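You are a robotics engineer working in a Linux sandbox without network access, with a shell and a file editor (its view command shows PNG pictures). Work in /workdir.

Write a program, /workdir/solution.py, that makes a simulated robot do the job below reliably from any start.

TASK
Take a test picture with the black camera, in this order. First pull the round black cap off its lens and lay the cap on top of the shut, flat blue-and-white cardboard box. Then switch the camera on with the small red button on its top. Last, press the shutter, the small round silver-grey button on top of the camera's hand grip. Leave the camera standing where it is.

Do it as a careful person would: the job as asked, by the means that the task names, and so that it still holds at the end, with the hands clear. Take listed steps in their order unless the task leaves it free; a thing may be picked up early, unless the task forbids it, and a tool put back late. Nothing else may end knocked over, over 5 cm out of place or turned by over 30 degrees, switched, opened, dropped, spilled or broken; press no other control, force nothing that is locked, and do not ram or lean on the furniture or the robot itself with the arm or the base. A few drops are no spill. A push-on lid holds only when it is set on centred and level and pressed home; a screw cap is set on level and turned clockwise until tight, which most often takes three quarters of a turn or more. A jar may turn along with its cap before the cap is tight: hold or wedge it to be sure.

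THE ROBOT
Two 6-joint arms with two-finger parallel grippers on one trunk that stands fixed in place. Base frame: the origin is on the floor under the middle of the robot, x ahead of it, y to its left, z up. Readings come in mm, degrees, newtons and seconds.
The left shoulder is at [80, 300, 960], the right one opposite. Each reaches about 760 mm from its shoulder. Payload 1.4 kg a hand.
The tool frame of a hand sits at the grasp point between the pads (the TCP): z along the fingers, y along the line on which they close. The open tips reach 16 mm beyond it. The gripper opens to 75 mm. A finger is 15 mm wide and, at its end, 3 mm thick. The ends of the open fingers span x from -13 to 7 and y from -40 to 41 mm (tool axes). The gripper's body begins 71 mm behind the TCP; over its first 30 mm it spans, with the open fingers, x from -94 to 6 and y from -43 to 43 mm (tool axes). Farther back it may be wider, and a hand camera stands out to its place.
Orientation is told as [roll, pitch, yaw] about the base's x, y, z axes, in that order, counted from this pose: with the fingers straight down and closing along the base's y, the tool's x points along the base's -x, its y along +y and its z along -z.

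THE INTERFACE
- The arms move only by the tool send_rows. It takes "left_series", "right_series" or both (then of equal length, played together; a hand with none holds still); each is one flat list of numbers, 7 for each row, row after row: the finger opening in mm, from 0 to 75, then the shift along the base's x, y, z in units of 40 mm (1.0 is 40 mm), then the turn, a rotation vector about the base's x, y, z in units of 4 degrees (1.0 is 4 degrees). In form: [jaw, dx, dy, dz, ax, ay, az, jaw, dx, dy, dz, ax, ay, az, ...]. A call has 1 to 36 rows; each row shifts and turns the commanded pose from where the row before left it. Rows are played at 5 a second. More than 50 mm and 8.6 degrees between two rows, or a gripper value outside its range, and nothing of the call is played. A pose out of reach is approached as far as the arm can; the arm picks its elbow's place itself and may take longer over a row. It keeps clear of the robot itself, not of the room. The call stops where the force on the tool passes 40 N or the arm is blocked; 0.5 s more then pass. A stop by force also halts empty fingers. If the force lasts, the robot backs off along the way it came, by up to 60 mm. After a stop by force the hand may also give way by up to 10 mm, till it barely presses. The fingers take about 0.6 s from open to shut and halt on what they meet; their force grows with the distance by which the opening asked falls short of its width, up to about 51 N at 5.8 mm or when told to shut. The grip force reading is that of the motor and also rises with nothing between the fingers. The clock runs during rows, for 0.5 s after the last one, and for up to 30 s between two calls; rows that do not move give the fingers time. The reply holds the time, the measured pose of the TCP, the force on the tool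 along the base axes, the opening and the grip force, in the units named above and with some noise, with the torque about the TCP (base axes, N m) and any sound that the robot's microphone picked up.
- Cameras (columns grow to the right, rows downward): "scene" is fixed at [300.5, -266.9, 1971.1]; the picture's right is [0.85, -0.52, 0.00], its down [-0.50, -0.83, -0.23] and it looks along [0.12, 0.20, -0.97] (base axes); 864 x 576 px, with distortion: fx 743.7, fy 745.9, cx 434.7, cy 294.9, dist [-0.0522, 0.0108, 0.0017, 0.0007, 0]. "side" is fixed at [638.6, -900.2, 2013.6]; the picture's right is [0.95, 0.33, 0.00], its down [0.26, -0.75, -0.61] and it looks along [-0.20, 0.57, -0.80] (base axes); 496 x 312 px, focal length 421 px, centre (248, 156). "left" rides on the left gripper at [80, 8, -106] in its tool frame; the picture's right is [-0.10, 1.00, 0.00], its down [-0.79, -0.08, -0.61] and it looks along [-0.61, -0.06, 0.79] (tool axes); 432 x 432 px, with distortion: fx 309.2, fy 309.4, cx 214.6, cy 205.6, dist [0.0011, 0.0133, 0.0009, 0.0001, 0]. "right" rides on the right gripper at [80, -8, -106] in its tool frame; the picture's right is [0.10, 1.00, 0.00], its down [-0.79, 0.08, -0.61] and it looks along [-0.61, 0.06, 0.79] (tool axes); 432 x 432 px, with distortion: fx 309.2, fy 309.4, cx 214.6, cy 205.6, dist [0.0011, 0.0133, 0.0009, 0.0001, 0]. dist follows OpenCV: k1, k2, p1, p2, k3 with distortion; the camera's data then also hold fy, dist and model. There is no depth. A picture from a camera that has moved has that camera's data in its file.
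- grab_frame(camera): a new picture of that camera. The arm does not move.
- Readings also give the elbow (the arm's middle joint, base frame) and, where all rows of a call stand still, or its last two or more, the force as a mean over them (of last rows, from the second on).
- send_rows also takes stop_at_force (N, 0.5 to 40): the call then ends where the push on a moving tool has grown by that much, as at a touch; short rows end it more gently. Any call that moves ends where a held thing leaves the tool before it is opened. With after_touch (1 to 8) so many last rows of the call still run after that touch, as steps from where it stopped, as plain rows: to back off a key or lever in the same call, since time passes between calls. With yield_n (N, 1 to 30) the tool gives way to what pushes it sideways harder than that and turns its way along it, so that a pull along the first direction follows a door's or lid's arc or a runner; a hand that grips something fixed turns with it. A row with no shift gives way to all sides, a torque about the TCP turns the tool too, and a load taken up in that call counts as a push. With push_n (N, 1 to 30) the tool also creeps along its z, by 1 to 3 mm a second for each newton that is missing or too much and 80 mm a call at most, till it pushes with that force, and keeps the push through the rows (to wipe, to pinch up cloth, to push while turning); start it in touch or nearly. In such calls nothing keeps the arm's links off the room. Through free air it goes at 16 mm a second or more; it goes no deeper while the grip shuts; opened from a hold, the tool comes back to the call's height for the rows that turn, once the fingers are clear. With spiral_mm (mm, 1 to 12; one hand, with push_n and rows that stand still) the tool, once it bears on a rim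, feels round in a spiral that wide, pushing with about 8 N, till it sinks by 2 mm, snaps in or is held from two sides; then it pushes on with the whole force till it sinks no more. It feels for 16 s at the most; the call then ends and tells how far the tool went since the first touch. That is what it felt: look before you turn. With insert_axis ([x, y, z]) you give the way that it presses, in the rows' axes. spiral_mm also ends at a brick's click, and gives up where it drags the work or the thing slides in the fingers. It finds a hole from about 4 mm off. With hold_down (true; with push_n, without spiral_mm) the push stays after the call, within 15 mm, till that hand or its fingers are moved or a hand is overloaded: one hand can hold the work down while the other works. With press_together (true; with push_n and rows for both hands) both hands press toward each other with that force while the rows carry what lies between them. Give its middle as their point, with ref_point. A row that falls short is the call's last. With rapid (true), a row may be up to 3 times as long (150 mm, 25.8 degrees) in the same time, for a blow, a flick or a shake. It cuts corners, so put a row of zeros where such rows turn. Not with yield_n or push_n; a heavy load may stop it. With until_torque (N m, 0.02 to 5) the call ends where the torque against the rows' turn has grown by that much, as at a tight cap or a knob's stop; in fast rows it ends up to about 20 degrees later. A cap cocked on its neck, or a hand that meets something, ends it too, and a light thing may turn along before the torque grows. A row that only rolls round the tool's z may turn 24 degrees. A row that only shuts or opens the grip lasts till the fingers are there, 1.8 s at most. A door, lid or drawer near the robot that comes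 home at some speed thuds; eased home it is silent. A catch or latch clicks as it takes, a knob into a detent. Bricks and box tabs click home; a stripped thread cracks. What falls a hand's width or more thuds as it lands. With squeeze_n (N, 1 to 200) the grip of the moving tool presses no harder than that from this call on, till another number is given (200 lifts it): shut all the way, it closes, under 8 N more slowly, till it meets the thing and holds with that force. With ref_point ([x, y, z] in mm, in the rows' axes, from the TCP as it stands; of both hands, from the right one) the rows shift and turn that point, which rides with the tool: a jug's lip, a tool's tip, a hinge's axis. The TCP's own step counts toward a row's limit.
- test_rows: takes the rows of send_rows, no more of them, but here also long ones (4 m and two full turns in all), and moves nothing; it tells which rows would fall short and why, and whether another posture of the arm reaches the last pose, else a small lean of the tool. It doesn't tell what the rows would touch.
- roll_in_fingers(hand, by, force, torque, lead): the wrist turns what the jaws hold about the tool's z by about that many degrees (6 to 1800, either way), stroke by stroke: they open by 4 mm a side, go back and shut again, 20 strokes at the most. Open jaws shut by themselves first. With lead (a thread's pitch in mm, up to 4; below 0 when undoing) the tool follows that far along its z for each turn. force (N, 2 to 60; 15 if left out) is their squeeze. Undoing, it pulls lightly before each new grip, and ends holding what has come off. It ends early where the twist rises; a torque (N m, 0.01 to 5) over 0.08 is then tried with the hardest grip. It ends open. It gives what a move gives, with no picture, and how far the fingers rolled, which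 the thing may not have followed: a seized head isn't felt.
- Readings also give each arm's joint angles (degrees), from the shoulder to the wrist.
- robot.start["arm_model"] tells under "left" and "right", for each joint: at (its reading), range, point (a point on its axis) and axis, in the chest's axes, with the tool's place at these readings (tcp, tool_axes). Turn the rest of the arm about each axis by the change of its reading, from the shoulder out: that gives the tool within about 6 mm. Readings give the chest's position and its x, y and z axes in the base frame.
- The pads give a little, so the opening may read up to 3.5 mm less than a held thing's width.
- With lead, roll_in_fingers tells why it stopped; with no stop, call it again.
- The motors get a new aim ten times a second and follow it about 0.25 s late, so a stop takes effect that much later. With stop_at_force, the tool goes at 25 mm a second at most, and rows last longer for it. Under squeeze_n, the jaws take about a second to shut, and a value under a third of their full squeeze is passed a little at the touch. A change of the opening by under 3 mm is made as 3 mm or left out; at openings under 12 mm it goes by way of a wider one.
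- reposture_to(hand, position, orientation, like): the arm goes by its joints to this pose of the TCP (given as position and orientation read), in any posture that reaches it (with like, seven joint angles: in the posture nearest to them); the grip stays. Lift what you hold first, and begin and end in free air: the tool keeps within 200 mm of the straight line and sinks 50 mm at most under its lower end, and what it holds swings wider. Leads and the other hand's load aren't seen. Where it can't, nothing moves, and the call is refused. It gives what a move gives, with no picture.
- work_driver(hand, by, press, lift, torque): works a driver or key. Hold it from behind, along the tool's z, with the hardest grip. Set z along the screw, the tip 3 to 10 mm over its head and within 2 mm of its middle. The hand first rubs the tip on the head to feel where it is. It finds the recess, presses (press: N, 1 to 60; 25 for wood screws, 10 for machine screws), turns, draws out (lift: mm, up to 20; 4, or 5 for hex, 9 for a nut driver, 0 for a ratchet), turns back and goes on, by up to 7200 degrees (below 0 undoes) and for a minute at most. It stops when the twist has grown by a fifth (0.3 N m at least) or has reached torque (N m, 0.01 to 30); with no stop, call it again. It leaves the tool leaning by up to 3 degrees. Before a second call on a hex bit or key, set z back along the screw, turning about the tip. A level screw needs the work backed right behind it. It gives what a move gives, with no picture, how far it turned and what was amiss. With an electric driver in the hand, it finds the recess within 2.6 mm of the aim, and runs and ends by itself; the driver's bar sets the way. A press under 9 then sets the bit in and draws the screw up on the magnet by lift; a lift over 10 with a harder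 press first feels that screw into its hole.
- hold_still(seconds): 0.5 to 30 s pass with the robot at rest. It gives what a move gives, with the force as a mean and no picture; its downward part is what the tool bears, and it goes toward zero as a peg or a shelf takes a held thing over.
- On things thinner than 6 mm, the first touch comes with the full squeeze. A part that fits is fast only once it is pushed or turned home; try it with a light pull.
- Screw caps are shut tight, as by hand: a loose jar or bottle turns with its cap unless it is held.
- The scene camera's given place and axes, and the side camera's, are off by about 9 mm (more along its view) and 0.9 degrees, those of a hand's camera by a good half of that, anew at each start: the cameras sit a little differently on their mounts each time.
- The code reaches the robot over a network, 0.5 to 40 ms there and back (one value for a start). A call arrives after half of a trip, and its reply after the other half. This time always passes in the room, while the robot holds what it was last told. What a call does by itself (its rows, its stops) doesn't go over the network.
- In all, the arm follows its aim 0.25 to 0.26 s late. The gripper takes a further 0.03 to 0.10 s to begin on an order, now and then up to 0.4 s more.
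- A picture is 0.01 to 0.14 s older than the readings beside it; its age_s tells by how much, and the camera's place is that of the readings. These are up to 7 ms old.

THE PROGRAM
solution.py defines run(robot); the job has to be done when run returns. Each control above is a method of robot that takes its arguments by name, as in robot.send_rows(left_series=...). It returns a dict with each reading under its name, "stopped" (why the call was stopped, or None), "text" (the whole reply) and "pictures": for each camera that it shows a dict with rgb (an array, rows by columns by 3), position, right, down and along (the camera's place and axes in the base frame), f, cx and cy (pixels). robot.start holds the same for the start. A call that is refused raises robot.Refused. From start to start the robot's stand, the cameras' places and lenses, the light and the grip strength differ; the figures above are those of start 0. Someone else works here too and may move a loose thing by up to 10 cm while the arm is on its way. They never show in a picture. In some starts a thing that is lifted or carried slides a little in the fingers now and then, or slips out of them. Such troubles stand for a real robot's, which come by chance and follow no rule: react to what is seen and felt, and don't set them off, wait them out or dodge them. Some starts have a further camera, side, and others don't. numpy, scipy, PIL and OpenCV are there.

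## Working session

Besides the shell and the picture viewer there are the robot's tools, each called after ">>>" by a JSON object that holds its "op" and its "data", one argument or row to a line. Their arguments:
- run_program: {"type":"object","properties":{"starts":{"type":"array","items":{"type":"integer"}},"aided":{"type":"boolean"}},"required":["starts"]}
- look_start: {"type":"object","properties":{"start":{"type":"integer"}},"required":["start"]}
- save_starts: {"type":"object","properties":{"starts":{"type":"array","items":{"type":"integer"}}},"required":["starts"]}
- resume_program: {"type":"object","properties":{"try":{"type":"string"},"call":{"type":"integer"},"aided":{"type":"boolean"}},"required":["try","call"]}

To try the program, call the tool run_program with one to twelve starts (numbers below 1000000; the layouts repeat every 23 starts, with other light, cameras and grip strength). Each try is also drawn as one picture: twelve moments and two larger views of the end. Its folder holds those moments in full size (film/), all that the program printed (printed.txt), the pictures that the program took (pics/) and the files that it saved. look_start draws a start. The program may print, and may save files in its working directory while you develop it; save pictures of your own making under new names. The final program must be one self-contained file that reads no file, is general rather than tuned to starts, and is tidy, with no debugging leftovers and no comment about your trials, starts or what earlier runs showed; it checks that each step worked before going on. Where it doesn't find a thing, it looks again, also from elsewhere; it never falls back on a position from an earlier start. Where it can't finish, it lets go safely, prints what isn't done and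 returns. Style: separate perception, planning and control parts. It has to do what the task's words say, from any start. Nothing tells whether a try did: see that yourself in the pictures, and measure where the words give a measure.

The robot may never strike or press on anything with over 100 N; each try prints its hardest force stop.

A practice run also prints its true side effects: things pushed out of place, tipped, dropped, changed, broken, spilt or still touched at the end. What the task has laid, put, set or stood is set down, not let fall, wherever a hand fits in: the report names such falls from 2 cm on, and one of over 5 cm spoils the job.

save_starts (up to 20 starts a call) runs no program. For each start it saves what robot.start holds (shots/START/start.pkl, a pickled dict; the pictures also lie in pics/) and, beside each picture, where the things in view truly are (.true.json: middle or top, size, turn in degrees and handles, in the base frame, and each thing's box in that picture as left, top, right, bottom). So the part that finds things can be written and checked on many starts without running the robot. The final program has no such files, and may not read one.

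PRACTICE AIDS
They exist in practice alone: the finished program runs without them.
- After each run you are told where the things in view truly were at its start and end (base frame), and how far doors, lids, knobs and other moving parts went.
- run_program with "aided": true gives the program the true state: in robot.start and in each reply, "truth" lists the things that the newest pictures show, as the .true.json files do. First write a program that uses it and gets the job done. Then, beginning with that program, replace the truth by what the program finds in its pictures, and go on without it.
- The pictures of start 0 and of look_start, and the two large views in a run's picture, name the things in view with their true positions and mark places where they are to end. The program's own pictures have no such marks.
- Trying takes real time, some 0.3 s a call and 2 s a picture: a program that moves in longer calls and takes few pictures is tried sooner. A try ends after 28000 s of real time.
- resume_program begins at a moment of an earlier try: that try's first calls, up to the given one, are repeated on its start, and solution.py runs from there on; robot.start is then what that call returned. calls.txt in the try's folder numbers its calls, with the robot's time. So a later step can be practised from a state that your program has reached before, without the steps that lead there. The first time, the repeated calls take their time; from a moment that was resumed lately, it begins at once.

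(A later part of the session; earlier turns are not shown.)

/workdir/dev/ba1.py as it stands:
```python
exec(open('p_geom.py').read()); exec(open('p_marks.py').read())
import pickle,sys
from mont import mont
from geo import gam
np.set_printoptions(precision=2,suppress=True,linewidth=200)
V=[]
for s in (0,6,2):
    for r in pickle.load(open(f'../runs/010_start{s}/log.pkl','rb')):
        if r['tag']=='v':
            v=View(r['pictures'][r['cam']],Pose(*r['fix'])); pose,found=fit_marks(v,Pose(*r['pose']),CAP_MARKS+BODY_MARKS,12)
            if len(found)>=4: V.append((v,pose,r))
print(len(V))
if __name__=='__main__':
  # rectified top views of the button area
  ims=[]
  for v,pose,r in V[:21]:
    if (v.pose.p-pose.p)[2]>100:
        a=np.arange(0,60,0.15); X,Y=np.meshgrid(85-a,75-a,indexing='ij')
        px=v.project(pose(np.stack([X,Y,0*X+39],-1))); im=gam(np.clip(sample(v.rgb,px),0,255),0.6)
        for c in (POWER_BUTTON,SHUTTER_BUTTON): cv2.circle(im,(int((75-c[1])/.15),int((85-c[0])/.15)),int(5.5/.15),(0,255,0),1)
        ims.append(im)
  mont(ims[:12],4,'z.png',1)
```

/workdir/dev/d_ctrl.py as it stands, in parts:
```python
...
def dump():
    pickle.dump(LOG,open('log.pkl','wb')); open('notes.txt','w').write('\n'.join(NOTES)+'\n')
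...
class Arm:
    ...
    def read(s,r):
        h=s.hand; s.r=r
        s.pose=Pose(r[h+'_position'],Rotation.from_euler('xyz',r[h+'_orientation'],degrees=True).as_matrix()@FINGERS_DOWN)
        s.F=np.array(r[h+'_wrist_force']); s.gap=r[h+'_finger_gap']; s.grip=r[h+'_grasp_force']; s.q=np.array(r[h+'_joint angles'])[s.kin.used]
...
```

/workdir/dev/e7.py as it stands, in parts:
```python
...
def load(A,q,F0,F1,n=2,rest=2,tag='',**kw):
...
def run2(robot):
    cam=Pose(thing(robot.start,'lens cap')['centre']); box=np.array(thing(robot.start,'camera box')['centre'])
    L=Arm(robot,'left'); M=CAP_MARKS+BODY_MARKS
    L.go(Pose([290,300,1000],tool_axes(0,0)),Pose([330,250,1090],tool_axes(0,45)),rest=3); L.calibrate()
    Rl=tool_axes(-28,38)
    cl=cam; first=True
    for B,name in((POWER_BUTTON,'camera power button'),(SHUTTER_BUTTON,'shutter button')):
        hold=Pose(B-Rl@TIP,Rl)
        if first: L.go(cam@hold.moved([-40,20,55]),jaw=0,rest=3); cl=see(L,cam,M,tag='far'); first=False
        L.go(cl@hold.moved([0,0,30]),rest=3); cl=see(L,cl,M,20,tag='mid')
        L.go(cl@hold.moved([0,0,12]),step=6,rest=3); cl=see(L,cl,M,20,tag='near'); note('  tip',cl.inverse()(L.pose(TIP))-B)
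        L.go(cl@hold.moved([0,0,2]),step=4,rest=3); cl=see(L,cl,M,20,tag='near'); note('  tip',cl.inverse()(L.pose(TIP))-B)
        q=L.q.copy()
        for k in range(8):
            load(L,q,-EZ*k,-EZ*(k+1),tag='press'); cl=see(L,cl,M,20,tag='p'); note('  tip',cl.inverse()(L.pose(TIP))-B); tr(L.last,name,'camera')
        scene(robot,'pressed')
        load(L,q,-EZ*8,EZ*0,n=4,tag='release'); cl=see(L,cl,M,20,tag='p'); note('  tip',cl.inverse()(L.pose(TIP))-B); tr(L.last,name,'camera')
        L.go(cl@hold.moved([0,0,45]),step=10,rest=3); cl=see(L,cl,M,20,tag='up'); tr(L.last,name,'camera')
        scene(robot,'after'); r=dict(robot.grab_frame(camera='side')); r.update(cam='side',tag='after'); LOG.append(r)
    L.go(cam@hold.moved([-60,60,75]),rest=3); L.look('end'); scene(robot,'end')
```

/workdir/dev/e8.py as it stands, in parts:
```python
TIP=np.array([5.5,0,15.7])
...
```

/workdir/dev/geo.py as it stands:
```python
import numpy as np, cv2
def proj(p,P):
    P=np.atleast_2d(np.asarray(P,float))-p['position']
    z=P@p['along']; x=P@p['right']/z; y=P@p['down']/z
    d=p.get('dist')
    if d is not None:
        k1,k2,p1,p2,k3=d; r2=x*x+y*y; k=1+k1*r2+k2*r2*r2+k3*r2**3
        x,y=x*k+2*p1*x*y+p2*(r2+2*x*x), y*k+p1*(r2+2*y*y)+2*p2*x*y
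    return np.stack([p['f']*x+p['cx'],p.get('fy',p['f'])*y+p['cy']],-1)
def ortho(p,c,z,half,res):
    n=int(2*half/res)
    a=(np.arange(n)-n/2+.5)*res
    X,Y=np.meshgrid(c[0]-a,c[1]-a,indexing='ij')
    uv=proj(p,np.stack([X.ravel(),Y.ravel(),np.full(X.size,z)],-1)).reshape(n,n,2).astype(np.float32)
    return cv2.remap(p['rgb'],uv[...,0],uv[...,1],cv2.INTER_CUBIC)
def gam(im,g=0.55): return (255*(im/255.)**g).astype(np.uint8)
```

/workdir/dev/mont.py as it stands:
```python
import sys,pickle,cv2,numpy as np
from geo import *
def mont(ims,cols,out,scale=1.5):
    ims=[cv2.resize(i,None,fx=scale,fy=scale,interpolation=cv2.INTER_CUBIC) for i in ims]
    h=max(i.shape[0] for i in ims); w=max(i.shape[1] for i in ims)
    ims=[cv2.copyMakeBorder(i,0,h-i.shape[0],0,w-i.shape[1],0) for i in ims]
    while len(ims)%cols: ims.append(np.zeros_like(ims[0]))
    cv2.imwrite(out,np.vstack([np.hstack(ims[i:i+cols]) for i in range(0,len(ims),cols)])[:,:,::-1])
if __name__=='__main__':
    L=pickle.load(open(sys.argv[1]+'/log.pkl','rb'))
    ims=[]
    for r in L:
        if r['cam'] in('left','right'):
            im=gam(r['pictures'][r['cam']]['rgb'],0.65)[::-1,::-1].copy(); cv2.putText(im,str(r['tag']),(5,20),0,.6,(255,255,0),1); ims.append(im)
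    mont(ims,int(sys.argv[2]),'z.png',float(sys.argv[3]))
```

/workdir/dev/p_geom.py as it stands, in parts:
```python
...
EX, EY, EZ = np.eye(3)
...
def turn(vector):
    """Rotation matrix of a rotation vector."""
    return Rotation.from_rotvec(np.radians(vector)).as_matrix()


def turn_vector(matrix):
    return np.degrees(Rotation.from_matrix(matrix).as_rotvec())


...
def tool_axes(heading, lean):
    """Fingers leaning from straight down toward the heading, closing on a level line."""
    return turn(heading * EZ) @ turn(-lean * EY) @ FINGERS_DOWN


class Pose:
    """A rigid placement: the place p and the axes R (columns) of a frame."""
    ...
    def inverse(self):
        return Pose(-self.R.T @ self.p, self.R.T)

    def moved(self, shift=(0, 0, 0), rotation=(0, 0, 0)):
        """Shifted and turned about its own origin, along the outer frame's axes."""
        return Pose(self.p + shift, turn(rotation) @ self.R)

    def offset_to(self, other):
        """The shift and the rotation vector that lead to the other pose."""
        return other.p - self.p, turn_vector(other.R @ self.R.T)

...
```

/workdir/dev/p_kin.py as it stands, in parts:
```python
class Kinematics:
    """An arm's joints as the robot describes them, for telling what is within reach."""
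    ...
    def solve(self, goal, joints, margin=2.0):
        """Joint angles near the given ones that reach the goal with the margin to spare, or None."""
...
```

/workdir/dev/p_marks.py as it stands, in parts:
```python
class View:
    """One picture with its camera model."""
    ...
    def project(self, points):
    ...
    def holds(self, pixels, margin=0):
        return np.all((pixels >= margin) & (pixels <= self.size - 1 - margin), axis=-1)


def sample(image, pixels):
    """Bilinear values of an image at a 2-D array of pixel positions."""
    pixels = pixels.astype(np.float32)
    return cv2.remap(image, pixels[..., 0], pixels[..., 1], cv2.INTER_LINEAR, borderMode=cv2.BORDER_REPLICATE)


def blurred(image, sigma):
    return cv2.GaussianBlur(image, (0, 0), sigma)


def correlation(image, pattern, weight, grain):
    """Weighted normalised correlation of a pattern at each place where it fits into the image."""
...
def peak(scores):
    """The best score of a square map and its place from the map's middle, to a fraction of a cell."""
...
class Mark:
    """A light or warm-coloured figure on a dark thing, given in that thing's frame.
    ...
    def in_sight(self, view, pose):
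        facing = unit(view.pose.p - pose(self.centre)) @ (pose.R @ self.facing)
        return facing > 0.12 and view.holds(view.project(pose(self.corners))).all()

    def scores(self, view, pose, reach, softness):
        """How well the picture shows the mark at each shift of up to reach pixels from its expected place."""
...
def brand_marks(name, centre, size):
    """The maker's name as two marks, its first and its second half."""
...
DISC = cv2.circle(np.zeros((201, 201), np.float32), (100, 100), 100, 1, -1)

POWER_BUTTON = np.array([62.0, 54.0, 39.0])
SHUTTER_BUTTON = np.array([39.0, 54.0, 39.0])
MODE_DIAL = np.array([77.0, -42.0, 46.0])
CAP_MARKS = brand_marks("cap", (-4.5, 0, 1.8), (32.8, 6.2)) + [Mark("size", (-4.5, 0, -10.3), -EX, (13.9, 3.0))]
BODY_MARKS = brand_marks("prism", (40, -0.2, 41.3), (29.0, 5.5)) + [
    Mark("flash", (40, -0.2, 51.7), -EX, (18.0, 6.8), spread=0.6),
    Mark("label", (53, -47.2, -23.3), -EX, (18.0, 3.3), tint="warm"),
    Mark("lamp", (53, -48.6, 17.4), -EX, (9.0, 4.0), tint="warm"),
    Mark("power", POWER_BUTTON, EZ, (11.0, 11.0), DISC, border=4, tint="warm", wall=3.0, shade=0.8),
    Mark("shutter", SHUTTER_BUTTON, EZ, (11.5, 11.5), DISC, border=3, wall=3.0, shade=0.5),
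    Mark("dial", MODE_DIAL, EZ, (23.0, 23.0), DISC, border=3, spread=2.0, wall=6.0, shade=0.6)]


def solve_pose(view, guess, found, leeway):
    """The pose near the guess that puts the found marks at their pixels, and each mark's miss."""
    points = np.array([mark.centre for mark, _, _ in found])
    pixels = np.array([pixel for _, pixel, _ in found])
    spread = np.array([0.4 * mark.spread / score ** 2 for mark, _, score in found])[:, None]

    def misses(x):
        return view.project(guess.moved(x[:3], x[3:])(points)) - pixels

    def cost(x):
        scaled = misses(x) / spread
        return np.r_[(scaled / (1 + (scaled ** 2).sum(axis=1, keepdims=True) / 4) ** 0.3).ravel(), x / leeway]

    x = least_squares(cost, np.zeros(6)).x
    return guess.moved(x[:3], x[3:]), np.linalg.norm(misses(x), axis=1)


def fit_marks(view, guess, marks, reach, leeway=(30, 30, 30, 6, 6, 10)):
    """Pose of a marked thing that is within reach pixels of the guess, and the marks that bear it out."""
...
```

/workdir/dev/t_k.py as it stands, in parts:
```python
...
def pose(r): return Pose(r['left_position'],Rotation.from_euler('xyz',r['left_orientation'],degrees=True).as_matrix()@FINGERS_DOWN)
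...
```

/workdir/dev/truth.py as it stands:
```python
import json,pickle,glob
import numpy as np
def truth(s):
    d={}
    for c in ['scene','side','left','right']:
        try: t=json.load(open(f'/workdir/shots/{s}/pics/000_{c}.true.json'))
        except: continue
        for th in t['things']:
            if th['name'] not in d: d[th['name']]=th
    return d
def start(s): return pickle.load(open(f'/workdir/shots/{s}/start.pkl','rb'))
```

View /workdir/dev/z.png

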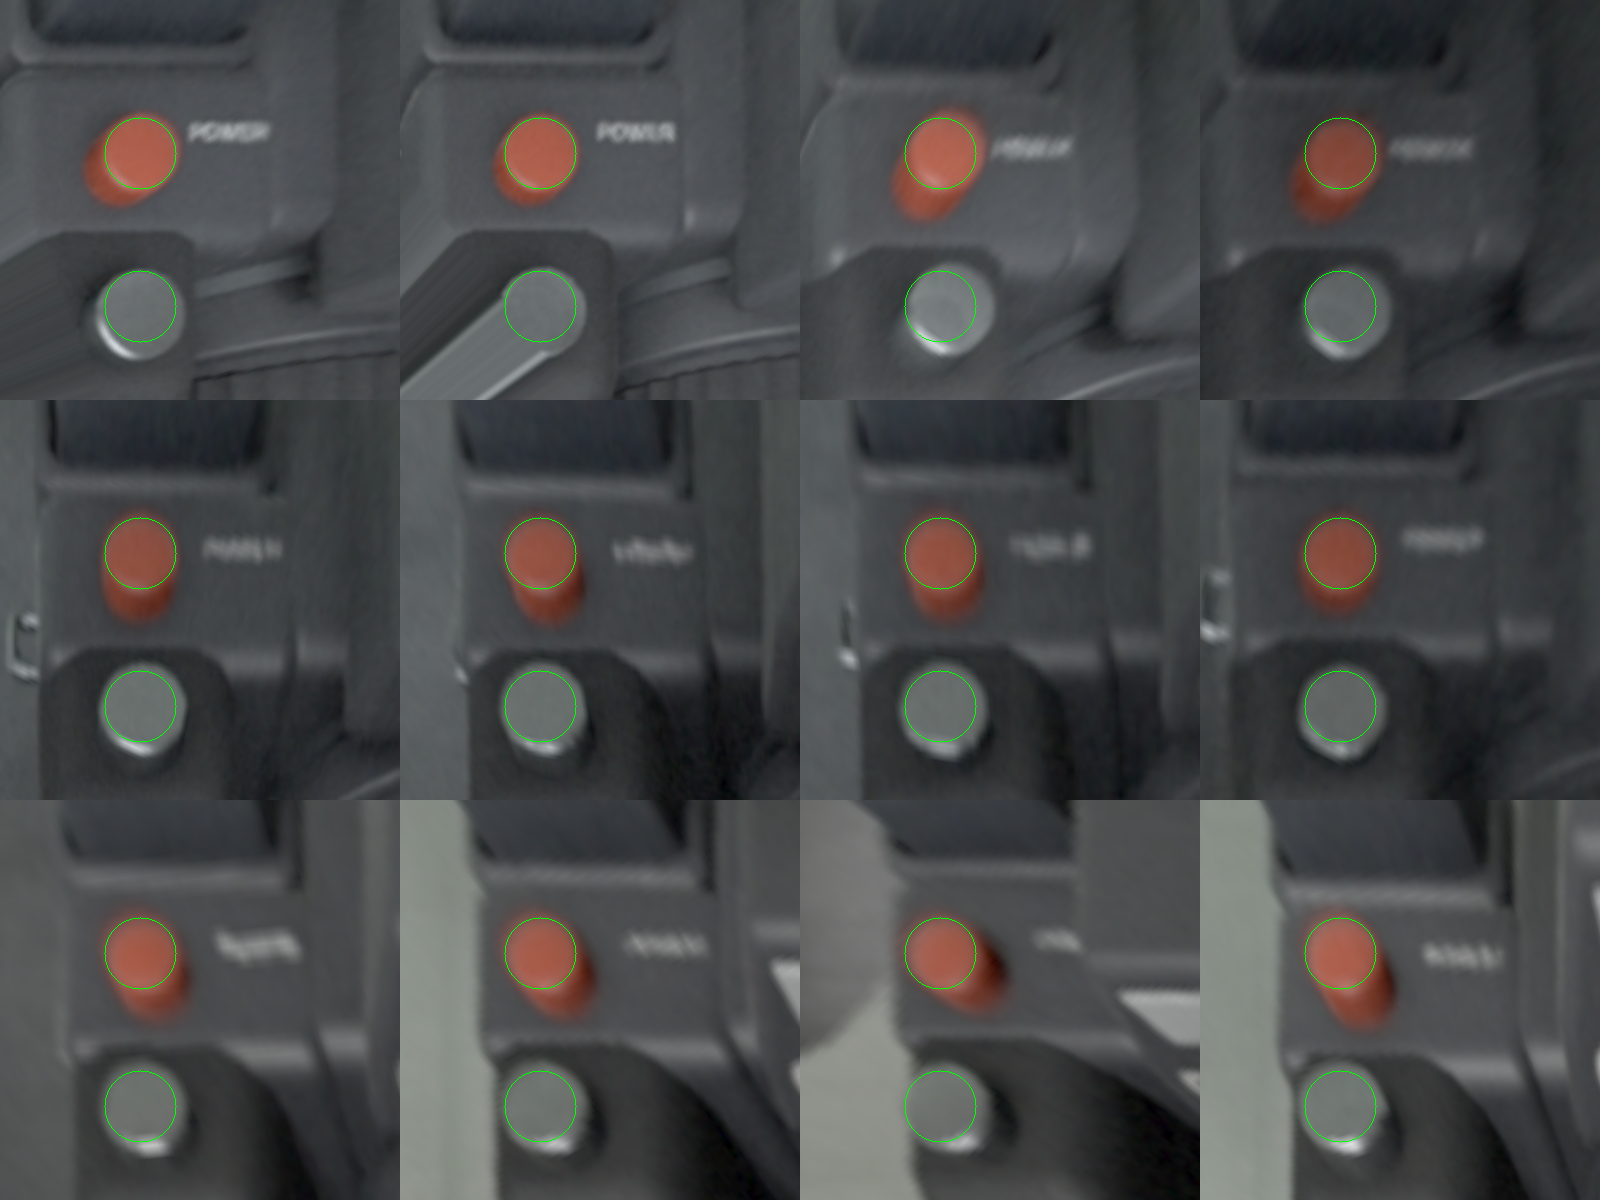

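```bash
cd /workdir/dev; cat > ba2.py <<'EOF'
src=open('ba1.py').read().replace("__name__=='__main__'","False"); exec(src)
import itertools
def ev(mark):
    sc=[peak(mark.scores(v,p,5,0.6))[0] for v,p,r in V if mark.in_sight(v,p) and (v.pose.p-p.p)[2]>75]
    return np.mean(sorted(sc)[len(sc)//5:]),len(sc)
for name,c,tint,ds,ws,shs in(('power',POWER_BUTTON,'warm',(11,11.5,12,12.5),(2,3,4,5),(0.6,0.8,1)),('shutter',SHUTTER_BUTTON,'grey',(12,12.5,13,13.5,14),(0,1,2,4),(0.15,0.3,0.6,1)),('dial',MODE_DIAL,'grey',(20,22,24),(0,3,6,9),(0.3,0.6))):
    res=[(ev(Mark(name,c,EZ,(d,d),DISC,border=3,tint=tint,wall=w,shade=s)),d,w,s) for d in ds for w in ws for s in shs]
    print(name,[(round(float(a[0]),3),*b) for a,*b in sorted(res,reverse=True)[:6]])
EOF
time python3 ba2.py
```

```text
44
power [(0.98, 11, 3, 0.8), (0.98, 11, 3, 0.6), (0.977, 11.5, 3, 0.6), (0.975, 11, 4, 0.6), (0.974, 11.5, 3, 0.8), (0.971, 11.5, 2, 0.6)]
shutter [(0.888, 13, 2, 0.15), (0.885, 12.5, 1, 1), (0.885, 13, 1, 0.15), (0.884, 13, 4, 0.15), (0.883, 13.5, 2, 0.15), (0.882, 13, 1, 0.3)]
dial [(0.763, 22, 6, 0.3), (0.735, 22, 9, 0.3), (0.734, 22, 3, 0.3), (0.711, 24, 6, 0.3), (0.707, 22, 3, 0.6), (0.703, 24, 0, 0.6)]
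real	0m29.239s
user	0m29.482s
sys	0m0.190s
```

```bash
cd /workdir/dev; sed -i 's/(11.5, 11.5), DISC, border=3, wall=3.0, shade=0.5)/(13.0, 13.0), DISC, border=3, wall=1.0, shade=0.5, spread=1.5)/; s/(23.0, 23.0), DISC, border=3, spread=2.0, wall=6.0, shade=0.6)/(22.0, 22.0), DISC, border=3, spread=3.0, wall=6.0, shade=0.3)/; s/wall=3.0, shade=0.8/wall=3.0, shade=0.7/' p_marks.py
cat > ba3.py <<'EOF'
src=open('ba1.py').read().replace("__name__=='__main__'","False"); exec(src)
M=CAP_MARKS+BODY_MARKS+[Mark('word',(65,39.5,36),EZ,(12,2.4),border=2)]
names=[m.name for m in M]
X0=np.array([m.centre for m in M]); poses=[p for v,p,r in V]
for it in range(3):
    obs=[]
    for i,(v,_,r) in enumerate(V):
        for j,m in enumerate(M):
            if m.in_sight(v,poses[i]):
                sc,sh=peak(m.scores(v,poses[i],5 if it==0 else 3,0.6))
                if sc>0.72: obs.append((i,j,v.project(poses[i](m.centre))+sh,0.4*m.spread/sc**2))
    X=np.array([m.centre for m in M]); n=len(M)
    I=np.array([o[0] for o in obs]); Jx=np.array([o[1] for o in obs]); PX=np.array([o[2] for o in obs]); S=np.array([o[3] for o in obs])
    k=names.index
    def res(x,full=False):
        P=x[:3*n].reshape(n,3); D=x[3*n:].reshape(-1,6); out=np.zeros_like(PX)
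        for i,(v,_,r) in enumerate(V):
            out[I==i]=v.project(poses[i].moved(D[i,:3],D[i,3:])(P[Jx[I==i]]))-PX[I==i]
        if full: return out
        o=out/S[:,None]; o=o/(1+(o**2).sum(1,keepdims=True)/4)**.3
        pri=[(P[k('power')]-[62,54,39])/.3,(P[k('shutter')]-[39,54,39])/.5,(P[k('dial')][:2]-[77,-42])/.8,(P[:3,0]+4.5)/.2,[(P[2,1])/.3,(P[k('flash'),1])/.3,(P[0,2]-P[1,2])/.1,(P[3,2]-P[4,2])/.1,(P[3,0]-P[4,0])/.1],((P-X0)/6).ravel(),(D/[30,30,30,6,6,6]).ravel()]
        return np.concatenate([o.ravel()]+[np.ravel(p) for p in pri])
    x=least_squares(res,np.r_[X.ravel(),np.zeros(6*len(V))]).x
    P=x[:3*n].reshape(n,3); D=x[3*n:].reshape(-1,6); e=res(x,True)
    poses=[p.moved(d[:3],d[3:]) for p,d in zip(poses,D)]
    for j,m in enumerate(M):
        m.corners=m.corners+P[j]-m.centre; m.centre=P[j].copy()
for j,m in enumerate(M): print(f'{m.name:12}',P[j],P[j]-X0[j],(Jx==j).sum(),np.sqrt((e[Jx==j]**2).mean(0)))
pickle.dump((P,[(p.p,p.R) for p in poses]),open('ba.pkl','wb'))
EOF
time python3 ba3.py
```

```text
44
cap left     [-4.33  9.    2.13] [0.17 0.21 0.33] 17 [0.04 0.03]
cap right    [-4.46 -7.48  2.13] [0.04 0.13 0.33] 18 [0.04 0.04]
size         [ -4.64  -0.08 -10.09] [-0.14 -0.08  0.21] 14 [0.15 0.08]
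prism left   [40.92  7.78 41.09] [ 0.92  0.21 -0.21] 41 [0.09 0.07]
prism right  [40.88 -6.72 41.06] [ 0.88  0.21 -0.24] 40 [0.1  0.06]
flash        [41.36 -0.08 51.4 ] [ 1.36  0.12 -0.3 ] 44 [0.12 0.1 ]
label        [ 51.29 -48.2  -23.51] [-1.71 -1.   -0.21] 14 [0.09 0.04]
lamp         [ 52.19 -49.59  17.56] [-0.81 -0.99  0.16] 34 [0.07 0.07]
power        [61.85 54.12 38.95] [-0.15  0.12 -0.05] 34 [0.11 0.14]
shutter      [39.12 54.21 39.15] [0.12 0.21 0.15] 25 [0.25 0.32]
dial         [ 76.62 -42.24  45.8 ] [-0.38 -0.24 -0.2 ] 17 [0.6  0.46]
word         [66.99 37.91 35.93] [ 1.99 -1.59 -0.07] 32 [0.28 0.08]
real	0m36.844s
user	0m40.915s
sys	0m0.204s
```

```bash
cd /workdir/dev; python3 - <<'EOF'
s=open('p_marks.py').read()
a=s.index('POWER_BUTTON = '); b=s.index('def solve_pose')
s=s[:a]+'''POWER_BUTTON = np.array([61.9, 54.1, 39.0])
SHUTTER_BUTTON = np.array([39.1, 54.2, 39.1])
MODE_DIAL = np.array([76.6, -42.2, 45.8])
CAP_MARKS = brand_marks("cap", (-4.4, 0.17, 2.13), (32.9, 6.2)) + [Mark("size", (-4.6, -0.1, -10.1), -EX, (13.9, 3.0))]
BODY_MARKS = brand_marks("prism", (40.9, 0, 41.1), (29.0, 5.5)) + [
    Mark("flash", (41.4, -0.1, 51.4), -EX, (18.0, 6.8), spread=0.6),
    Mark("label", (51.3, -48.2, -23.5), -EX, (18.0, 3.3), tint="warm"),
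    Mark("lamp", (52.2, -49.6, 17.6), -EX, (9.0, 4.0), tint="warm"),
    Mark("word", (67.0, 37.9, 35.9), EZ, (12.0, 2.4), spread=1.5),
    Mark("power", POWER_BUTTON, EZ, (11.0, 11.0), DISC, border=4, tint="warm", wall=3.0, shade=0.7),
    Mark("shutter", SHUTTER_BUTTON, EZ, (13.0, 13.0), DISC, border=3, spread=2.0, wall=1.0, shade=0.5),
    Mark("dial", MODE_DIAL, EZ, (22.0, 22.0), DISC, border=3, spread=3.0, wall=6.0, shade=0.3)]


'''+s[b:]
open('p_marks.py','w').write(s)
EOF
cat > v3.py <<'EOF'
exec(open('p_geom.py').read()); exec(open('p_marks.py').read())
import pickle,sys
np.set_printoptions(precision=1,suppress=True,linewidth=200)
L=pickle.load(open(sys.argv[1]+'/log.pkl','rb'))
H=[r for r in L if r['cam']=='left']
pose=Pose([439,-20,944]); TIP=np.array([5.5,0,15.7])
for i in map(int,sys.argv[2].split(',')):
    r=H[i]; v=View(r['pictures']['left'],Pose(*r['fix'])); tool=Pose(*r['tool'])
    out=[]
    for M in (CAP_MARKS+BODY_MARKS,BODY_MARKS):
        pose,found=fit_marks(v,pose,M,30); B=POWER_BUTTON if i<15 else SHUTTER_BUTTON
        out+=[pose(B),pose.inverse()(tool(TIP))-B,len(found)]
    print(i,*out,turn_vector(pose.R))
EOF
python3 v3.py ../runs/009_start2 1,2,3,4,5,12,14,15,16,17,18,19,20,21,24,27,28
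```

```text
1 [498.9  32.9 986.4] [-38.6  29.   51.5] 10 [498.2  33.5 986.8] [-37.8  28.7  51.1] 7 [-1.1 -4.3 -0.7]
2 [497.6  34.2 985. ] [ 0.9  0.9 27.8] 7 [497.6  34.2 985. ] [ 0.9  0.9 27.8] 7 [-1.  -4.3 -0.5]
3 [496.4  33.9 985. ] [ 9.  -4.9 12.4] 7 [496.4  33.9 985. ] [ 9.  -4.9 12.4] 7 [-1.2 -4.4 -0.6]
4 [496.   34.5 984.8] [ 7.7 -4.4 -2.5] 6 [496.   34.5 984.8] [ 7.7 -4.4 -2.5] 6 [-1.3 -4.3 -0.4]
5 [495.8  34.4 984.4] [ 7.7 -4.4 -2.4] 6 [495.8  34.4 984.4] [ 7.7 -4.4 -2.4] 6 [-1.3 -4.2 -0.5]
12 [495.1  34.8 982. ] [ 7.5 -4.3 -2.5] 6 [495.1  34.7 982. ] [ 7.5 -4.3 -2.5] 6 [-1.2 -3.8 -0.5]
14 [498.   33.6 985.4] [ 1.4 -1.  42.4] 7 [498.1  33.6 985.4] [ 1.3 -0.9 42.5] 7 [-1.  -4.3 -0.4]
15 [474.6  33.6 984.6] [ 5.  -3.3 17.7] 10 [473.8  34.  984.9] [ 5.7 -3.7 17.4] 7 [-1.2 -4.4 -0.3]
16 [474.2  34.3 985.2] [ 2.3 -0.1 12.2] 10 [473.1  35.1 985.5] [ 3.4 -1.  11.8] 7 [-1.2 -4.5 -0.1]
17 [473.7  34.3 985.1] [1.2 0.5 2.3] 8 [472.4  35.3 985.3] [ 2.4 -0.6  1.9] 6 [-1.2 -4.7 -0.2]
18 [473.3  34.1 984.7] [1.2 1.1 2.2] 8 [472.   35.2 984.9] [ 2.5 -0.   1.8] 5 [-1.1 -4.6 -0.2]
19 [473.1  34.  984.5] [0.1 1.8 1.3] 8 [471.8  35.  984.8] [1.4 0.7 0.8] 5 [-1.1 -4.4 -0.1]
20 [473.3  34.  984.2] [-0.9  2.3  1. ] 8 [472.1  35.  984.4] [0.4 1.4 0.6] 5 [-1.1 -4.3 -0.2]
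21 [473.2  34.3 984.1] [-1.6  3.1 -0.6] 8 [472.   35.3 984.3] [-0.4  2.1 -1. ] 5 [-1.1 -4.3 -0.1]
24 [472.6  34.1 982.9] [-2.   2.9 -0.5] 8 [471.5  35.  983.2] [-0.9  2.  -0.8] 5 [-1.1 -4.2 -0.3]
27 [475.6  33.7 984.9] [ 2.4  1.2 53.2] 7 [475.5  33.7 985. ] [ 2.5  1.2 53.2] 7 [-1.1 -4.3 -0.3]
28 [478.   35.3 986.9] [-56.9  59.1  65.5] 10 [476.7  36.2 987.5] [-55.4  58.8  64.5] 7 [-1.  -4.3 -0.4]
```

```bash
cd /workdir/dev; cat > t_reach.py <<'EOF'
exec(open('p_geom.py').read()); exec(open('p_kin.py').read())
from truth import *
np.set_printoptions(precision=0,suppress=True,linewidth=200)
st=start(0); kin=Kinematics(st,'right'); print(kin.limits.T)
def reach(goal):
    q=kin.home.copy(); a=kin.tool
    path=[Pose([330,-300,1050],tool_axes(0,30)),Pose([380,-380,1050],tool_axes(-60,10)),goal]
    for b in path:
        d,w=a.offset_to(b)
        for k in range(1,7):
            q2=kin.solve(a.moved(d*k/6,w*k/6),q,margin=3)
            if q2 is not None: q=q2
        a=b
    return q2
for name,box in(('A',(494,-364)),('C',(544,-414)),('B',(544,-464))):
  for lean in(-20,-28):
    for off in((0,0),(-15,20),(-25,35),(-35,45)):
        s=''
        for h in range(-170,-70,10):
            R=tool_axes(h,lean); g=Pose(np.array([box[0]+off[0],box[1]+off[1],941])-R@[0,0,15.5],R)
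            q=reach(g); q2=reach(g.moved([0,0,40]))
            s+=' '+('   .   ' if q is None else f'{h}:{q[2]:2.0f}' if q2 is not None else f'{h}:lo')
        print(name,lean,off,s)
EOF
time python3 t_reach.py
```

```text
[[-148.  -88.    2.  -88.    2. -118.]
 [ 173.  118.  175.   88.  178.  118.]]
A -20 (0, 0)     .       .       .       .    -130:84 -120:76 -110:lo -100:lo    .       .   
A -20 (-15, 20)     .       .       .       .    -130:91 -120:84 -110:76 -100:lo    .       .   
A -20 (-25, 35)     .       .       .       .    -130:96 -120:89 -110:81 -100:lo -90:lo    .   
A -20 (-35, 45)     .       .       .       .    -130:99 -120:93 -110:86 -100:78 -90:lo    .   
A -28 (0, 0)     .       .       .       .    -130:90 -120:80 -110:69    .       .       .   
A -28 (-15, 20)     .       .       .       .    -130:97 -120:88 -110:78 -100:lo    .       .   
A -28 (-25, 35)     .       .       .       .    -130:101 -120:93 -110:84 -100:lo    .       .   
A -28 (-35, 45)     .       .       .       .    -130:105 -120:97 -110:88 -100:79 -90:lo    .   
C -20 (0, 0)     .       .       .       .    -130:lo    .       .       .       .       .   
C -20 (-15, 20)     .       .       .       .    -130:67 -120:lo    .       .       .       .   
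C -20 (-25, 35)     .       .       .       .    -130:74 -120:64 -110:lo    .       .       .   
C -20 (-35, 45)     .       .       .       .    -130:79 -120:70 -110:lo    .       .       .   
C -28 (0, 0)     .       .       .       .    -130:63 -120:lo    .       .       .       .   
C -28 (-15, 20)     .       .       .       .    -130:74 -120:61    .       .       .       .   
C -28 (-25, 35)     .       .       .       .    -130:80 -120:68 -110:lo    .       .       .   
C -28 (-35, 45)     .       .       .       .    -130:85 -120:74 -110:lo    .       .       .   
B -20 (0, 0)     .       .       .    -140:lo -130:lo    .       .       .       .       .   
B -20 (-15, 20)     .       .       .    -140:66 -130:lo    .       .       .       .       .   
B -20 (-25, 35)     .       .       .    -140:73 -130:63 -120:lo    .       .       .       .   
B -20 (-35, 45)     .       .       .    -140:78 -130:70 -120:lo    .       .       .       .   
B -28 (0, 0)     .       .       .    -140:63 -130:lo    .       .       .       .       .   
B -28 (-15, 20)     .       .       .    -140:74 -130:61 -120:lo    .       .       .       .   
B -28 (-25, 35)     .       .       .    -140:80 -130:69 -120:lo    .       .       .       .   
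B -28 (-35, 45)     .       .       .    -140:85 -130:75 -120:lo    .       .       .       .   
real	0m12.887s
user	0m13.007s
sys	0m0.032s
```

```bash
cd /workdir/dev; cat > t_box0.py <<'EOF'
exec(open('p_geom.py').read()); exec(open('p_marks.py').read())
from truth import *
from mont import mont
from geo import gam
ims=[]
for s in range(0,24):
    st=start(s); t=truth(s); v=View(st['pictures']['scene'])
    b=t['camera box']['centre']; P=Pose([b[0],b[1],940],turn(EZ*-14))
    a=np.arange(-200,200,1.5); X,Y=np.meshgrid(-a,-a,indexing='ij')
    px=v.project(P(np.stack([X,Y,0*X],-1))); im=np.clip(sample(v.rgb,px),0,255)*v.holds(px)[...,None]
    im=gam(im,0.75); cv2.putText(im,str(s),(5,20),0,.6,(255,255,0),1); ims.append(im)
mont(ims,6,'z.png',1)
EOF
python3 t_box0.py
```

```text
(no output)
```

View /workdir/dev/z.png

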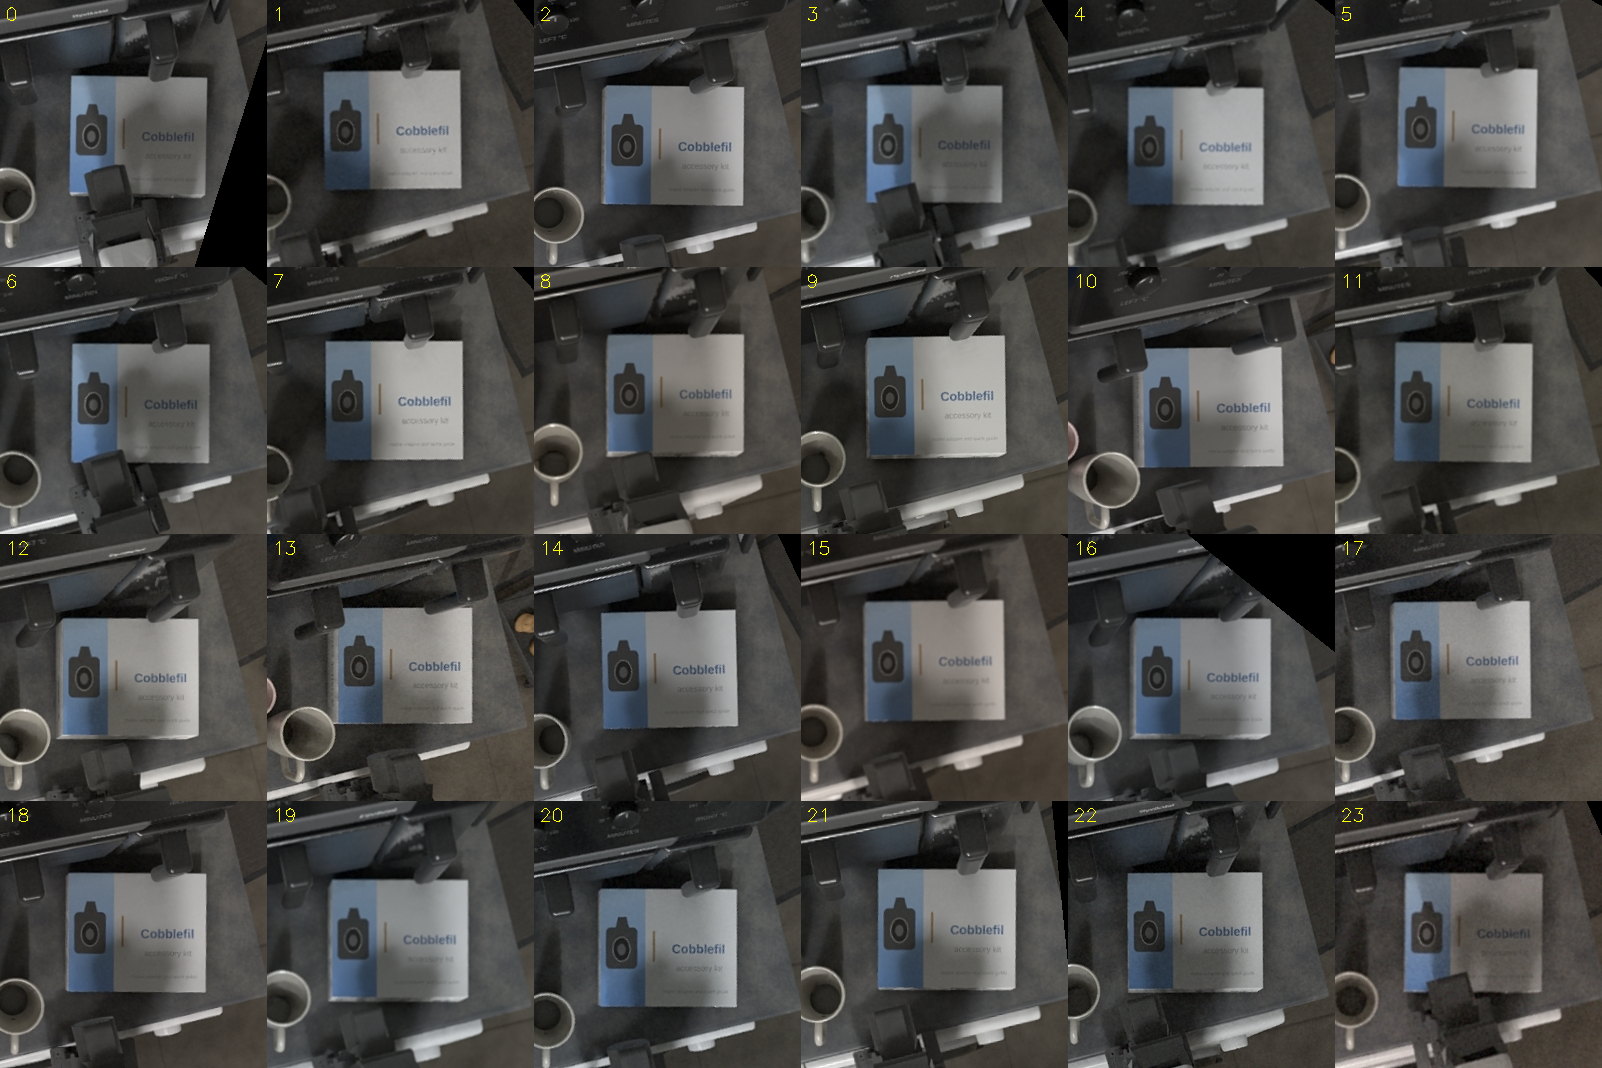

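```bash
cd /workdir/dev; cat > p_find.py <<'EOF'


COUNTER_HEIGHT = 900.0
LENS_HEIGHT = 37.0
CAP_RADIUS, CAP_THICKNESS = 29.5, 9.0
LID_HEIGHT = 40.0
LID_HALF = np.array([88.0, 102.0])
WORK_MIDDLE, WORK_HALF = np.array([530.0, 0.0, 0.0]), (330, 800)


class Overhead:
    """A picture redrawn as from straight above a level frame; rows run along its x and columns along its y."""

    def __init__(self, view, frame, half, step):
        self.frame, self.step = frame, step
        self.points = frame(level_grid(half, step))
        pixels = view.project(self.points)
        self.seen = view.holds(pixels)
        coarseness = step * view.focal[0] / np.linalg.norm(view.pose.p - frame.p)
        self.rgb = sample(blurred(view.rgb, max(0.3, 0.4 * coarseness)), pixels) * self.seen[..., None] + 8
        total = self.rgb.sum(axis=2)
        self.light = np.log(total)
        self.red = (2 * self.rgb[..., 0] - self.rgb[..., 1] - self.rgb[..., 2]) / total
        self.blue = 3 * (self.rgb[..., 2] - self.rgb[..., 0]) / total

    def match(self, image, pattern, weight, grain):
        """For each cell, how well the image around it matches the pattern."""
        rows, cols = np.array(pattern.shape) // 2
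        return correlation(cv2.copyMakeBorder(image, rows, rows, cols, cols, cv2.BORDER_REPLICATE), pattern, weight, grain)

    def peaks(self, scores, count, apart):
        """The highest scores that lie at least that far apart, with their places."""
        width = 2 * round(apart / self.step) + 1
        tops = (scores == cv2.dilate(scores, np.ones((width, width)))) & self.seen
        order = np.argsort(-scores[tops])[:count]
        return list(zip(scores[tops][order], self.points[tops][order]))


def level_grid(half, step):
    rows, cols = (np.arange(-(h // step), h // step + 1) * step for h in half)
    return np.stack(np.meshgrid(rows, cols, [0.0], indexing="ij"), axis=-1)[:, :, 0]


def spot_camera(view):
    """Rough pose of the camera, from its red button and the two light discs that go with it; None if unseen."""
    height = COUNTER_HEIGHT + LENS_HEIGHT + POWER_BUTTON[2]
    top = Overhead(view, Pose(WORK_MIDDLE + height * EZ), WORK_HALF, 1.5)
    discs = [mark for mark in BODY_MARKS if mark.name in ("power", "shutter", "dial")]

    def rated(pose):
        if not all(mark.in_sight(view, pose) for mark in discs):
            return 0.0
        reach = max(1, round(3 * view.focal[0] / np.linalg.norm(view.pose.p - pose.p)))
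        return np.mean([mark.scores(view, pose, reach, 0.7).max() for mark in discs])

    def about(button, headings):
        return [Pose(button - turn(h * EZ) @ POWER_BUTTON, turn(h * EZ)) for h in headings]

    poses = [max(about(button, range(-180, 180, 6)), key=rated)
             for redness, button in top.peaks(blurred(top.red, 2) - blurred(top.red, 7), 4, 15) if redness > 0.06]
    best = max(poses, key=rated, default=None)
    if best is None or rated(best) < 0.6:
        return None
    return best


def lid_drawing(points):
    """Brightness and blueness of the box's lid and of the dark counter around it, at points of the lid's frame."""
    x, y = points[..., 0], points[..., 1]
    lid = (np.abs(x) < LID_HALF[0]) & (np.abs(y) < LID_HALF[1])
    icon = ((np.abs(x + 1) < 29) & (np.abs(y - 70) < 23)) | ((np.abs(x - 37) < 9) & (np.abs(y - 70) < 8))
    band, name = lid & (y > 35) & ~icon, (np.abs(x + 1) < 7) & (np.abs(y + 45) < 40)
    light = np.select([icon, band, name, lid], [-0.2, 0.7, 0.8, 1.1], 0.0)
    return blurred(light.astype(np.float32), 0.8), blurred((band + 0.3 * name).astype(np.float32), 0.8)


def spot_box(view):
    """Pose of the middle of the box's lid, from its blue band and white field; None if unseen."""
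    def search(frame, half, step, headings):
        top, found = Overhead(view, frame, half, step), []
        for heading in headings:
            points = level_grid((150, 150), step) @ turn(heading * EZ)
            weight = np.all(np.abs(points[..., :2]) < LID_HALF + 12, axis=-1)
            light, blue = lid_drawing(points)
            scores = (top.match(top.light, light, weight, 0.1) + top.match(top.blue, blue, weight, 0.05)) / 2
            found += [(score, Pose(place, turn(heading * EZ))) for score, place in top.peaks(scores, 1, 30)]
        return max(found, key=lambda item: item[0], default=(0.0, frame))

    score, lid = search(Pose(WORK_MIDDLE + (COUNTER_HEIGHT + LID_HEIGHT) * EZ), WORK_HALF, 8.0, range(-180, 180, 10))
    score, lid = search(Pose(lid.p), (150, 150), 3.0, lid.heading + np.arange(-8, 9, 2))
    return lid if score > 0.55 else None
EOF
cat > t_find.py <<'EOF'
import sys,time
src=''.join(open(f).read() for f in('p_geom.py','p_marks.py','p_find.py'))
src=src.replace("    if best is None or rated(best) < 0.6","    DBG.append(sorted([round(float(rated(p)),2) for p in poses])[::-1])\n    if best is None or rated(best) < 0.6").replace("    return lid if score","    DBG.append(round(float(score),2))\n    return lid if score")
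DBG=[]; exec(src)
from truth import *
from multiprocessing import Pool
np.set_printoptions(precision=0,suppress=True,linewidth=200)
cv2.setNumThreads(1)
def one(s):
    st=start(s); t=truth(s); v=View(st['pictures'][sys.argv[1]]); DBG.clear()
    t0=time.time(); c=spot_camera(v); t1=time.time(); b=spot_box(v); t2=time.time()
    return f"{s} cam {None if c is None else (c.p-t['lens cap']['centre'],round(c.heading))} box {None if b is None else (b.p-t['camera box']['centre'],round(b.heading))} {DBG} {t1-t0:.1f} {t2-t1:.1f}".replace('array','')
with Pool(8) as p: print('\n'.join(p.map(one,range(40))))
EOF
nproc; time python3 t_find.py scene
```

```text
2
0 cam (([ 4., -8.,  0.]), 0) box (([-4., -4., 22.]), -16) [[0.86, 0.6, 0.53, 0.47], 0.69] 6.3 0.6
1 cam (([ 5., 11.,  0.]), 0) box (([ 7., 11., 22.]), -14) [[0.89, 0.57, 0.48, 0.43], 0.88] 4.0 0.6
2 cam (([-12.,  -2.,   0.]), 0) box (([-20.,  -5.,  22.]), -14) [[0.86, 0.53, 0.5, 0.46], 0.82] 4.9 0.6
3 cam (([-11.,  -1.,   0.]), 0) box (([-15.,   4.,  22.]), -14) [[0.9, 0.56, 0.51, 0.0], 0.71] 3.7 0.6
4 cam (([-12.,   9.,   0.]), 0) box (([-17.,  13.,  22.]), -14) [[0.83, 0.62, 0.48, 0.48], 0.89] 4.7 0.6
5 cam (([10., 10.,  0.]), -6) box (([10., -2., 22.]), -14) [[0.85, 0.59, 0.47, 0.0], 0.83] 3.0 0.6
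6 cam (([-2., -7.,  0.]), 0) box (([-4., -9., 22.]), -14) [[0.83, 0.65, 0.58, 0.51], 0.74] 4.4 0.6
7 cam (([ 2., 12.,  0.]), 0) box (([ 2.,  8., 22.]), -14) [[0.88, 0.54, 0.47, 0.46], 0.88] 3.8 0.6
8 cam (([  8., -18.,   0.]), 0) box (([  7., -15.,  22.]), -14) [[0.86, 0.54, 0.0, 0.0], 0.81] 3.5 0.4
9 cam (([ 0., -6.,  0.]), 0) box (([ 4., -5., 22.]), -14) [[0.85, 0.52, 0.52, 0.0], 0.87] 4.5 0.6
10 cam (([-16.,  -8.,   0.]), 0) box (([-14., -15.,  22.]), -14) [[0.87, 0.6, 0.54, 0.46], 0.8] 5.8 0.6
11 cam (([ 5., 10.,  0.]), 0) box (([-1.,  9., 22.]), -14) [[0.85, 0.52, 0.51, 0.42], 0.84] 3.9 0.6
12 cam (([-10.,   6.,   0.]), 0) box (([-14.,   9.,  22.]), -14) [[0.85, 0.59, 0.5, 0.0], 0.8] 4.8 0.5
13 cam (([  2., -15.,   0.]), 0) box (([ 2., -7., 22.]), -14) [[0.86, 0.53, 0.46, 0.45], 0.8] 5.5 0.6
14 cam (([-12., -11.,   0.]), 0) box (([-3., -2., 22.]), -12) [[0.86, 0.71, 0.63, 0.61], 0.84] 4.8 0.6
15 cam (([ 5., -0.,  0.]), 0) box (([10., -2., 22.]), -14) [[0.9, 0.54, 0.51, 0.0], 0.83] 3.2 0.6
16 cam (([-10.,  -5.,   0.]), 0) box (([-14.,   1.,  22.]), -14) [[0.86, 0.51, 0.0, 0.0], 0.81] 3.1 0.7
17 cam (([9., 4., 0.]), 0) box (([13.,  6., 22.]), -14) [[0.86, 0.63, 0.53, 0.45], 0.83] 5.0 0.5
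18 cam (([ 5., -2.,  0.]), 0) box (([ 2., -5., 22.]), -14) [[0.87, 0.65, 0.59, 0.36], 0.82] 4.7 0.6
19 cam (([-4.,  3.,  0.]), 0) box (([-6.,  3., 22.]), -14) [[0.87, 0.59, 0.46, 0.23], 0.81] 3.4 0.5
20 cam (([-15.,   3.,   0.]), 0) box (([-19.,   3.,  22.]), -14) [[0.87, 0.57, 0.52, 0.42], 0.83] 3.1 0.7
21 cam (([  6., -17.,   0.]), 0) box (([  5., -18.,  22.]), -14) [[0.85, 0.62, 0.6, 0.39], 0.82] 4.9 0.6
22 cam (([ 6., -0.,  0.]), 0) box (([ 7.,  6., 22.]), -14) [[0.84, 0.0, 0.0, 0.0], 0.83] 1.7 0.6
23 cam (([ 5., -8.,  0.]), 0) box (([ 1., -7., 22.]), -14) [[0.84, 0.56, 0.44, 0.3], 0.72] 4.8 0.6
24 cam (([ 8., 15.,  0.]), 0) box (([13., 19., 22.]), -14) [[0.86, 0.58, 0.49, 0.46], 0.87] 5.2 0.5
25 cam (([-7.,  7.,  0.]), 0) box (([-14.,  11.,  22.]), -14) [[0.89, 0.54, 0.45, 0.0], 0.81] 2.3 0.5
26 cam (([-20.,  13.,   0.]), 0) box (([-20.,   9.,  22.]), -14) [[0.87, 0.61, 0.6, 0.55], 0.72] 2.7 0.6
27 cam (([ 0., -6.,  0.]), 0) box (([-3., -5., 22.]), -14) [[0.86, 0.63, 0.46, 0.45], 0.87] 4.1 0.5
28 cam (([2., 7., 0.]), 0) box (([ 5., 11., 22.]), -14) [[0.88, 0.56, 0.48, 0.43], 0.84] 3.5 0.6
29 cam (([1., 5., 0.]), 0) box (([-4., 12., 22.]), -14) [[0.82, 0.59, 0.52, 0.48], 0.71] 3.7 0.4
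30 cam (([ 3., -9.,  0.]), 0) box (([ -6., -16.,  22.]), -16) [[0.87, 0.61, 0.59, 0.59], 0.85] 5.9 0.6
31 cam (([-15., -11.,   0.]), 0) box (([-17., -15.,  22.]), -14) [[0.85, 0.56, 0.53, 0.39], 0.79] 3.9 0.3
32 cam (([-18.,   9.,   0.]), 0) box (([-9., 19., 22.]), -12) [[0.89, 0.68, 0.51, 0.43], 0.88] 3.6 0.4
33 cam (([  8., -15.,   0.]), 0) box (([  7., -10.,  22.]), -14) [[0.8, 0.6, 0.51, 0.38], 0.84] 2.3 0.3
34 cam (([-9.,  4.,  0.]), 0) box (([-14.,   9.,  22.]), -14) [[0.87, 0.61, 0.6, 0.4], 0.83] 2.9 0.4
35 cam (([0., 1., 0.]), 0) box (([-6., -2., 22.]), -14) [[0.87, 0.68, 0.65, 0.49], 0.82] 2.3 0.1
36 cam (([-16.,   4.,   0.]), 0) box (([-14.,   6.,  22.]), -14) [[0.9, 0.57, 0.49, 0.0], 0.83] 1.8 0.3
37 cam (([29.,  4.,  0.]), 0) box (([ 28., -10.,  22.]), -14) [[0.85, 0.6, 0.59, 0.59], 0.77] 3.1 0.2
38 cam (([-7., -3.,  0.]), 0) box (([-6., -2., 22.]), -14) [[0.87, 0.63, 0.61, 0.59], 0.84] 3.7 0.3
39 cam (([15., -5.,  0.]), 0) box (([  7., -10.,  22.]), -14) [[0.85, 0.57, 0.43, 0.37], 0.82] 1.7 0.1
real	0m24.:00s
user	0m47.767s
sys	0m1.150s
```

```bash
cd /workdir/dev; sed -i 's/rated(best) < 0.6:/rated(best) < 0.72:/' p_find.py; sed -i 's/rated(best) < 0.6"/rated(best) < 0.72"/g; s/Pool(8)/Pool(2)/; s/range(40)/range(16)/' t_find.py; python3 t_find.py side
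```

```text
0 cam (([2., 5., 0.]), 0) box (([-170.,  400.,   22.]), -92) [[0.88, 0.65, 0.64, 0.64], 0.58] 0.8 0.1
1 cam (([ 0., -1.,  0.]), 0) box (([305., 395.,  22.]), 178) [[0.76, 0.7, 0.54, 0.41], 0.57] 0.8 0.1
2 cam (([-11.,   7.,   0.]), -6) box (([-6.,  6., 22.]), -14) [[0.88, 0.63, 0.43, 0.35], 0.71] 0.8 0.1
3 cam (([-2.,  9.,  0.]), -6) box (([300., 393.,  22.]), -172) [[0.77, 0.7, 0.57, 0.54], 0.6] 0.9 0.1
4 cam (([9., 6., 0.]), 0) box (([ 7.,  8., 22.]), -14) [[0.85, 0.57, 0.53, 0.48], 0.86] 0.7 0.1
5 cam (([-7., -3.,  0.]), 0) box (([-4., -2., 22.]), -14) [[0.82, 0.71, 0.54, 0.0], 0.8] 0.6 0.1
6 cam (([-4.,  2.,  0.]), 0) box (([-4.,  4., 22.]), -14) [[0.81, 0.58, 0.5, 0.0], 0.72] 0.3 0.1
7 cam (([ 7., 30.,  0.]), -6) box (([ 5., 19., 22.]), -14) [[0.91, 0.73, 0.55, 0.52], 0.82] 0.7 0.1
8 cam (([ 9., 13.,  0.]), 0) box (([10., 14., 22.]), -14) [[0.91, 0.68, 0.52, 0.49], 0.8] 0.7 0.1
9 cam (([-11.,  -2.,   0.]), -6) box (([-6., -5., 22.]), -14) [[0.79, 0.46, 0.42, 0.42], 0.86] 0.7 0.1
10 cam (([ 4., 19.,  0.]), -6) box (([ 7.,  9., 22.]), -14) [[0.78, 0.6, 0.52, 0.51], 0.76] 0.7 0.1
11 cam (([-18.,  10.,   0.]), 0) box (([-17.,   6.,  22.]), -14) [[0.93, 0.68, 0.54, 0.26], 0.72] 0.8 0.1
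12 cam (([-3.,  1.,  0.]), 0) box (([ 4.,  9., 22.]), -14) [[0.83, 0.63, 0.5, 0.49], 0.81] 0.7 0.1
13 cam (([-7., 29.,  0.]), -6) box (([-3., 19., 22.]), -14) [[0.88, 0.51, 0.48, 0.47], 0.8] 0.8 0.1
14 cam (([  9., -15.,   0.]), 0) box (([  7., -10.,  22.]), -14) [[0.75, 0.61, 0.57, 0.48], 0.79] 0.7 0.1
15 cam (([-5., -4.,  0.]), -6) box (([-1., -5., 22.]), -14) [[0.85, 0.67, 0.55, 0.52], 0.83] 0.7 0.1
```

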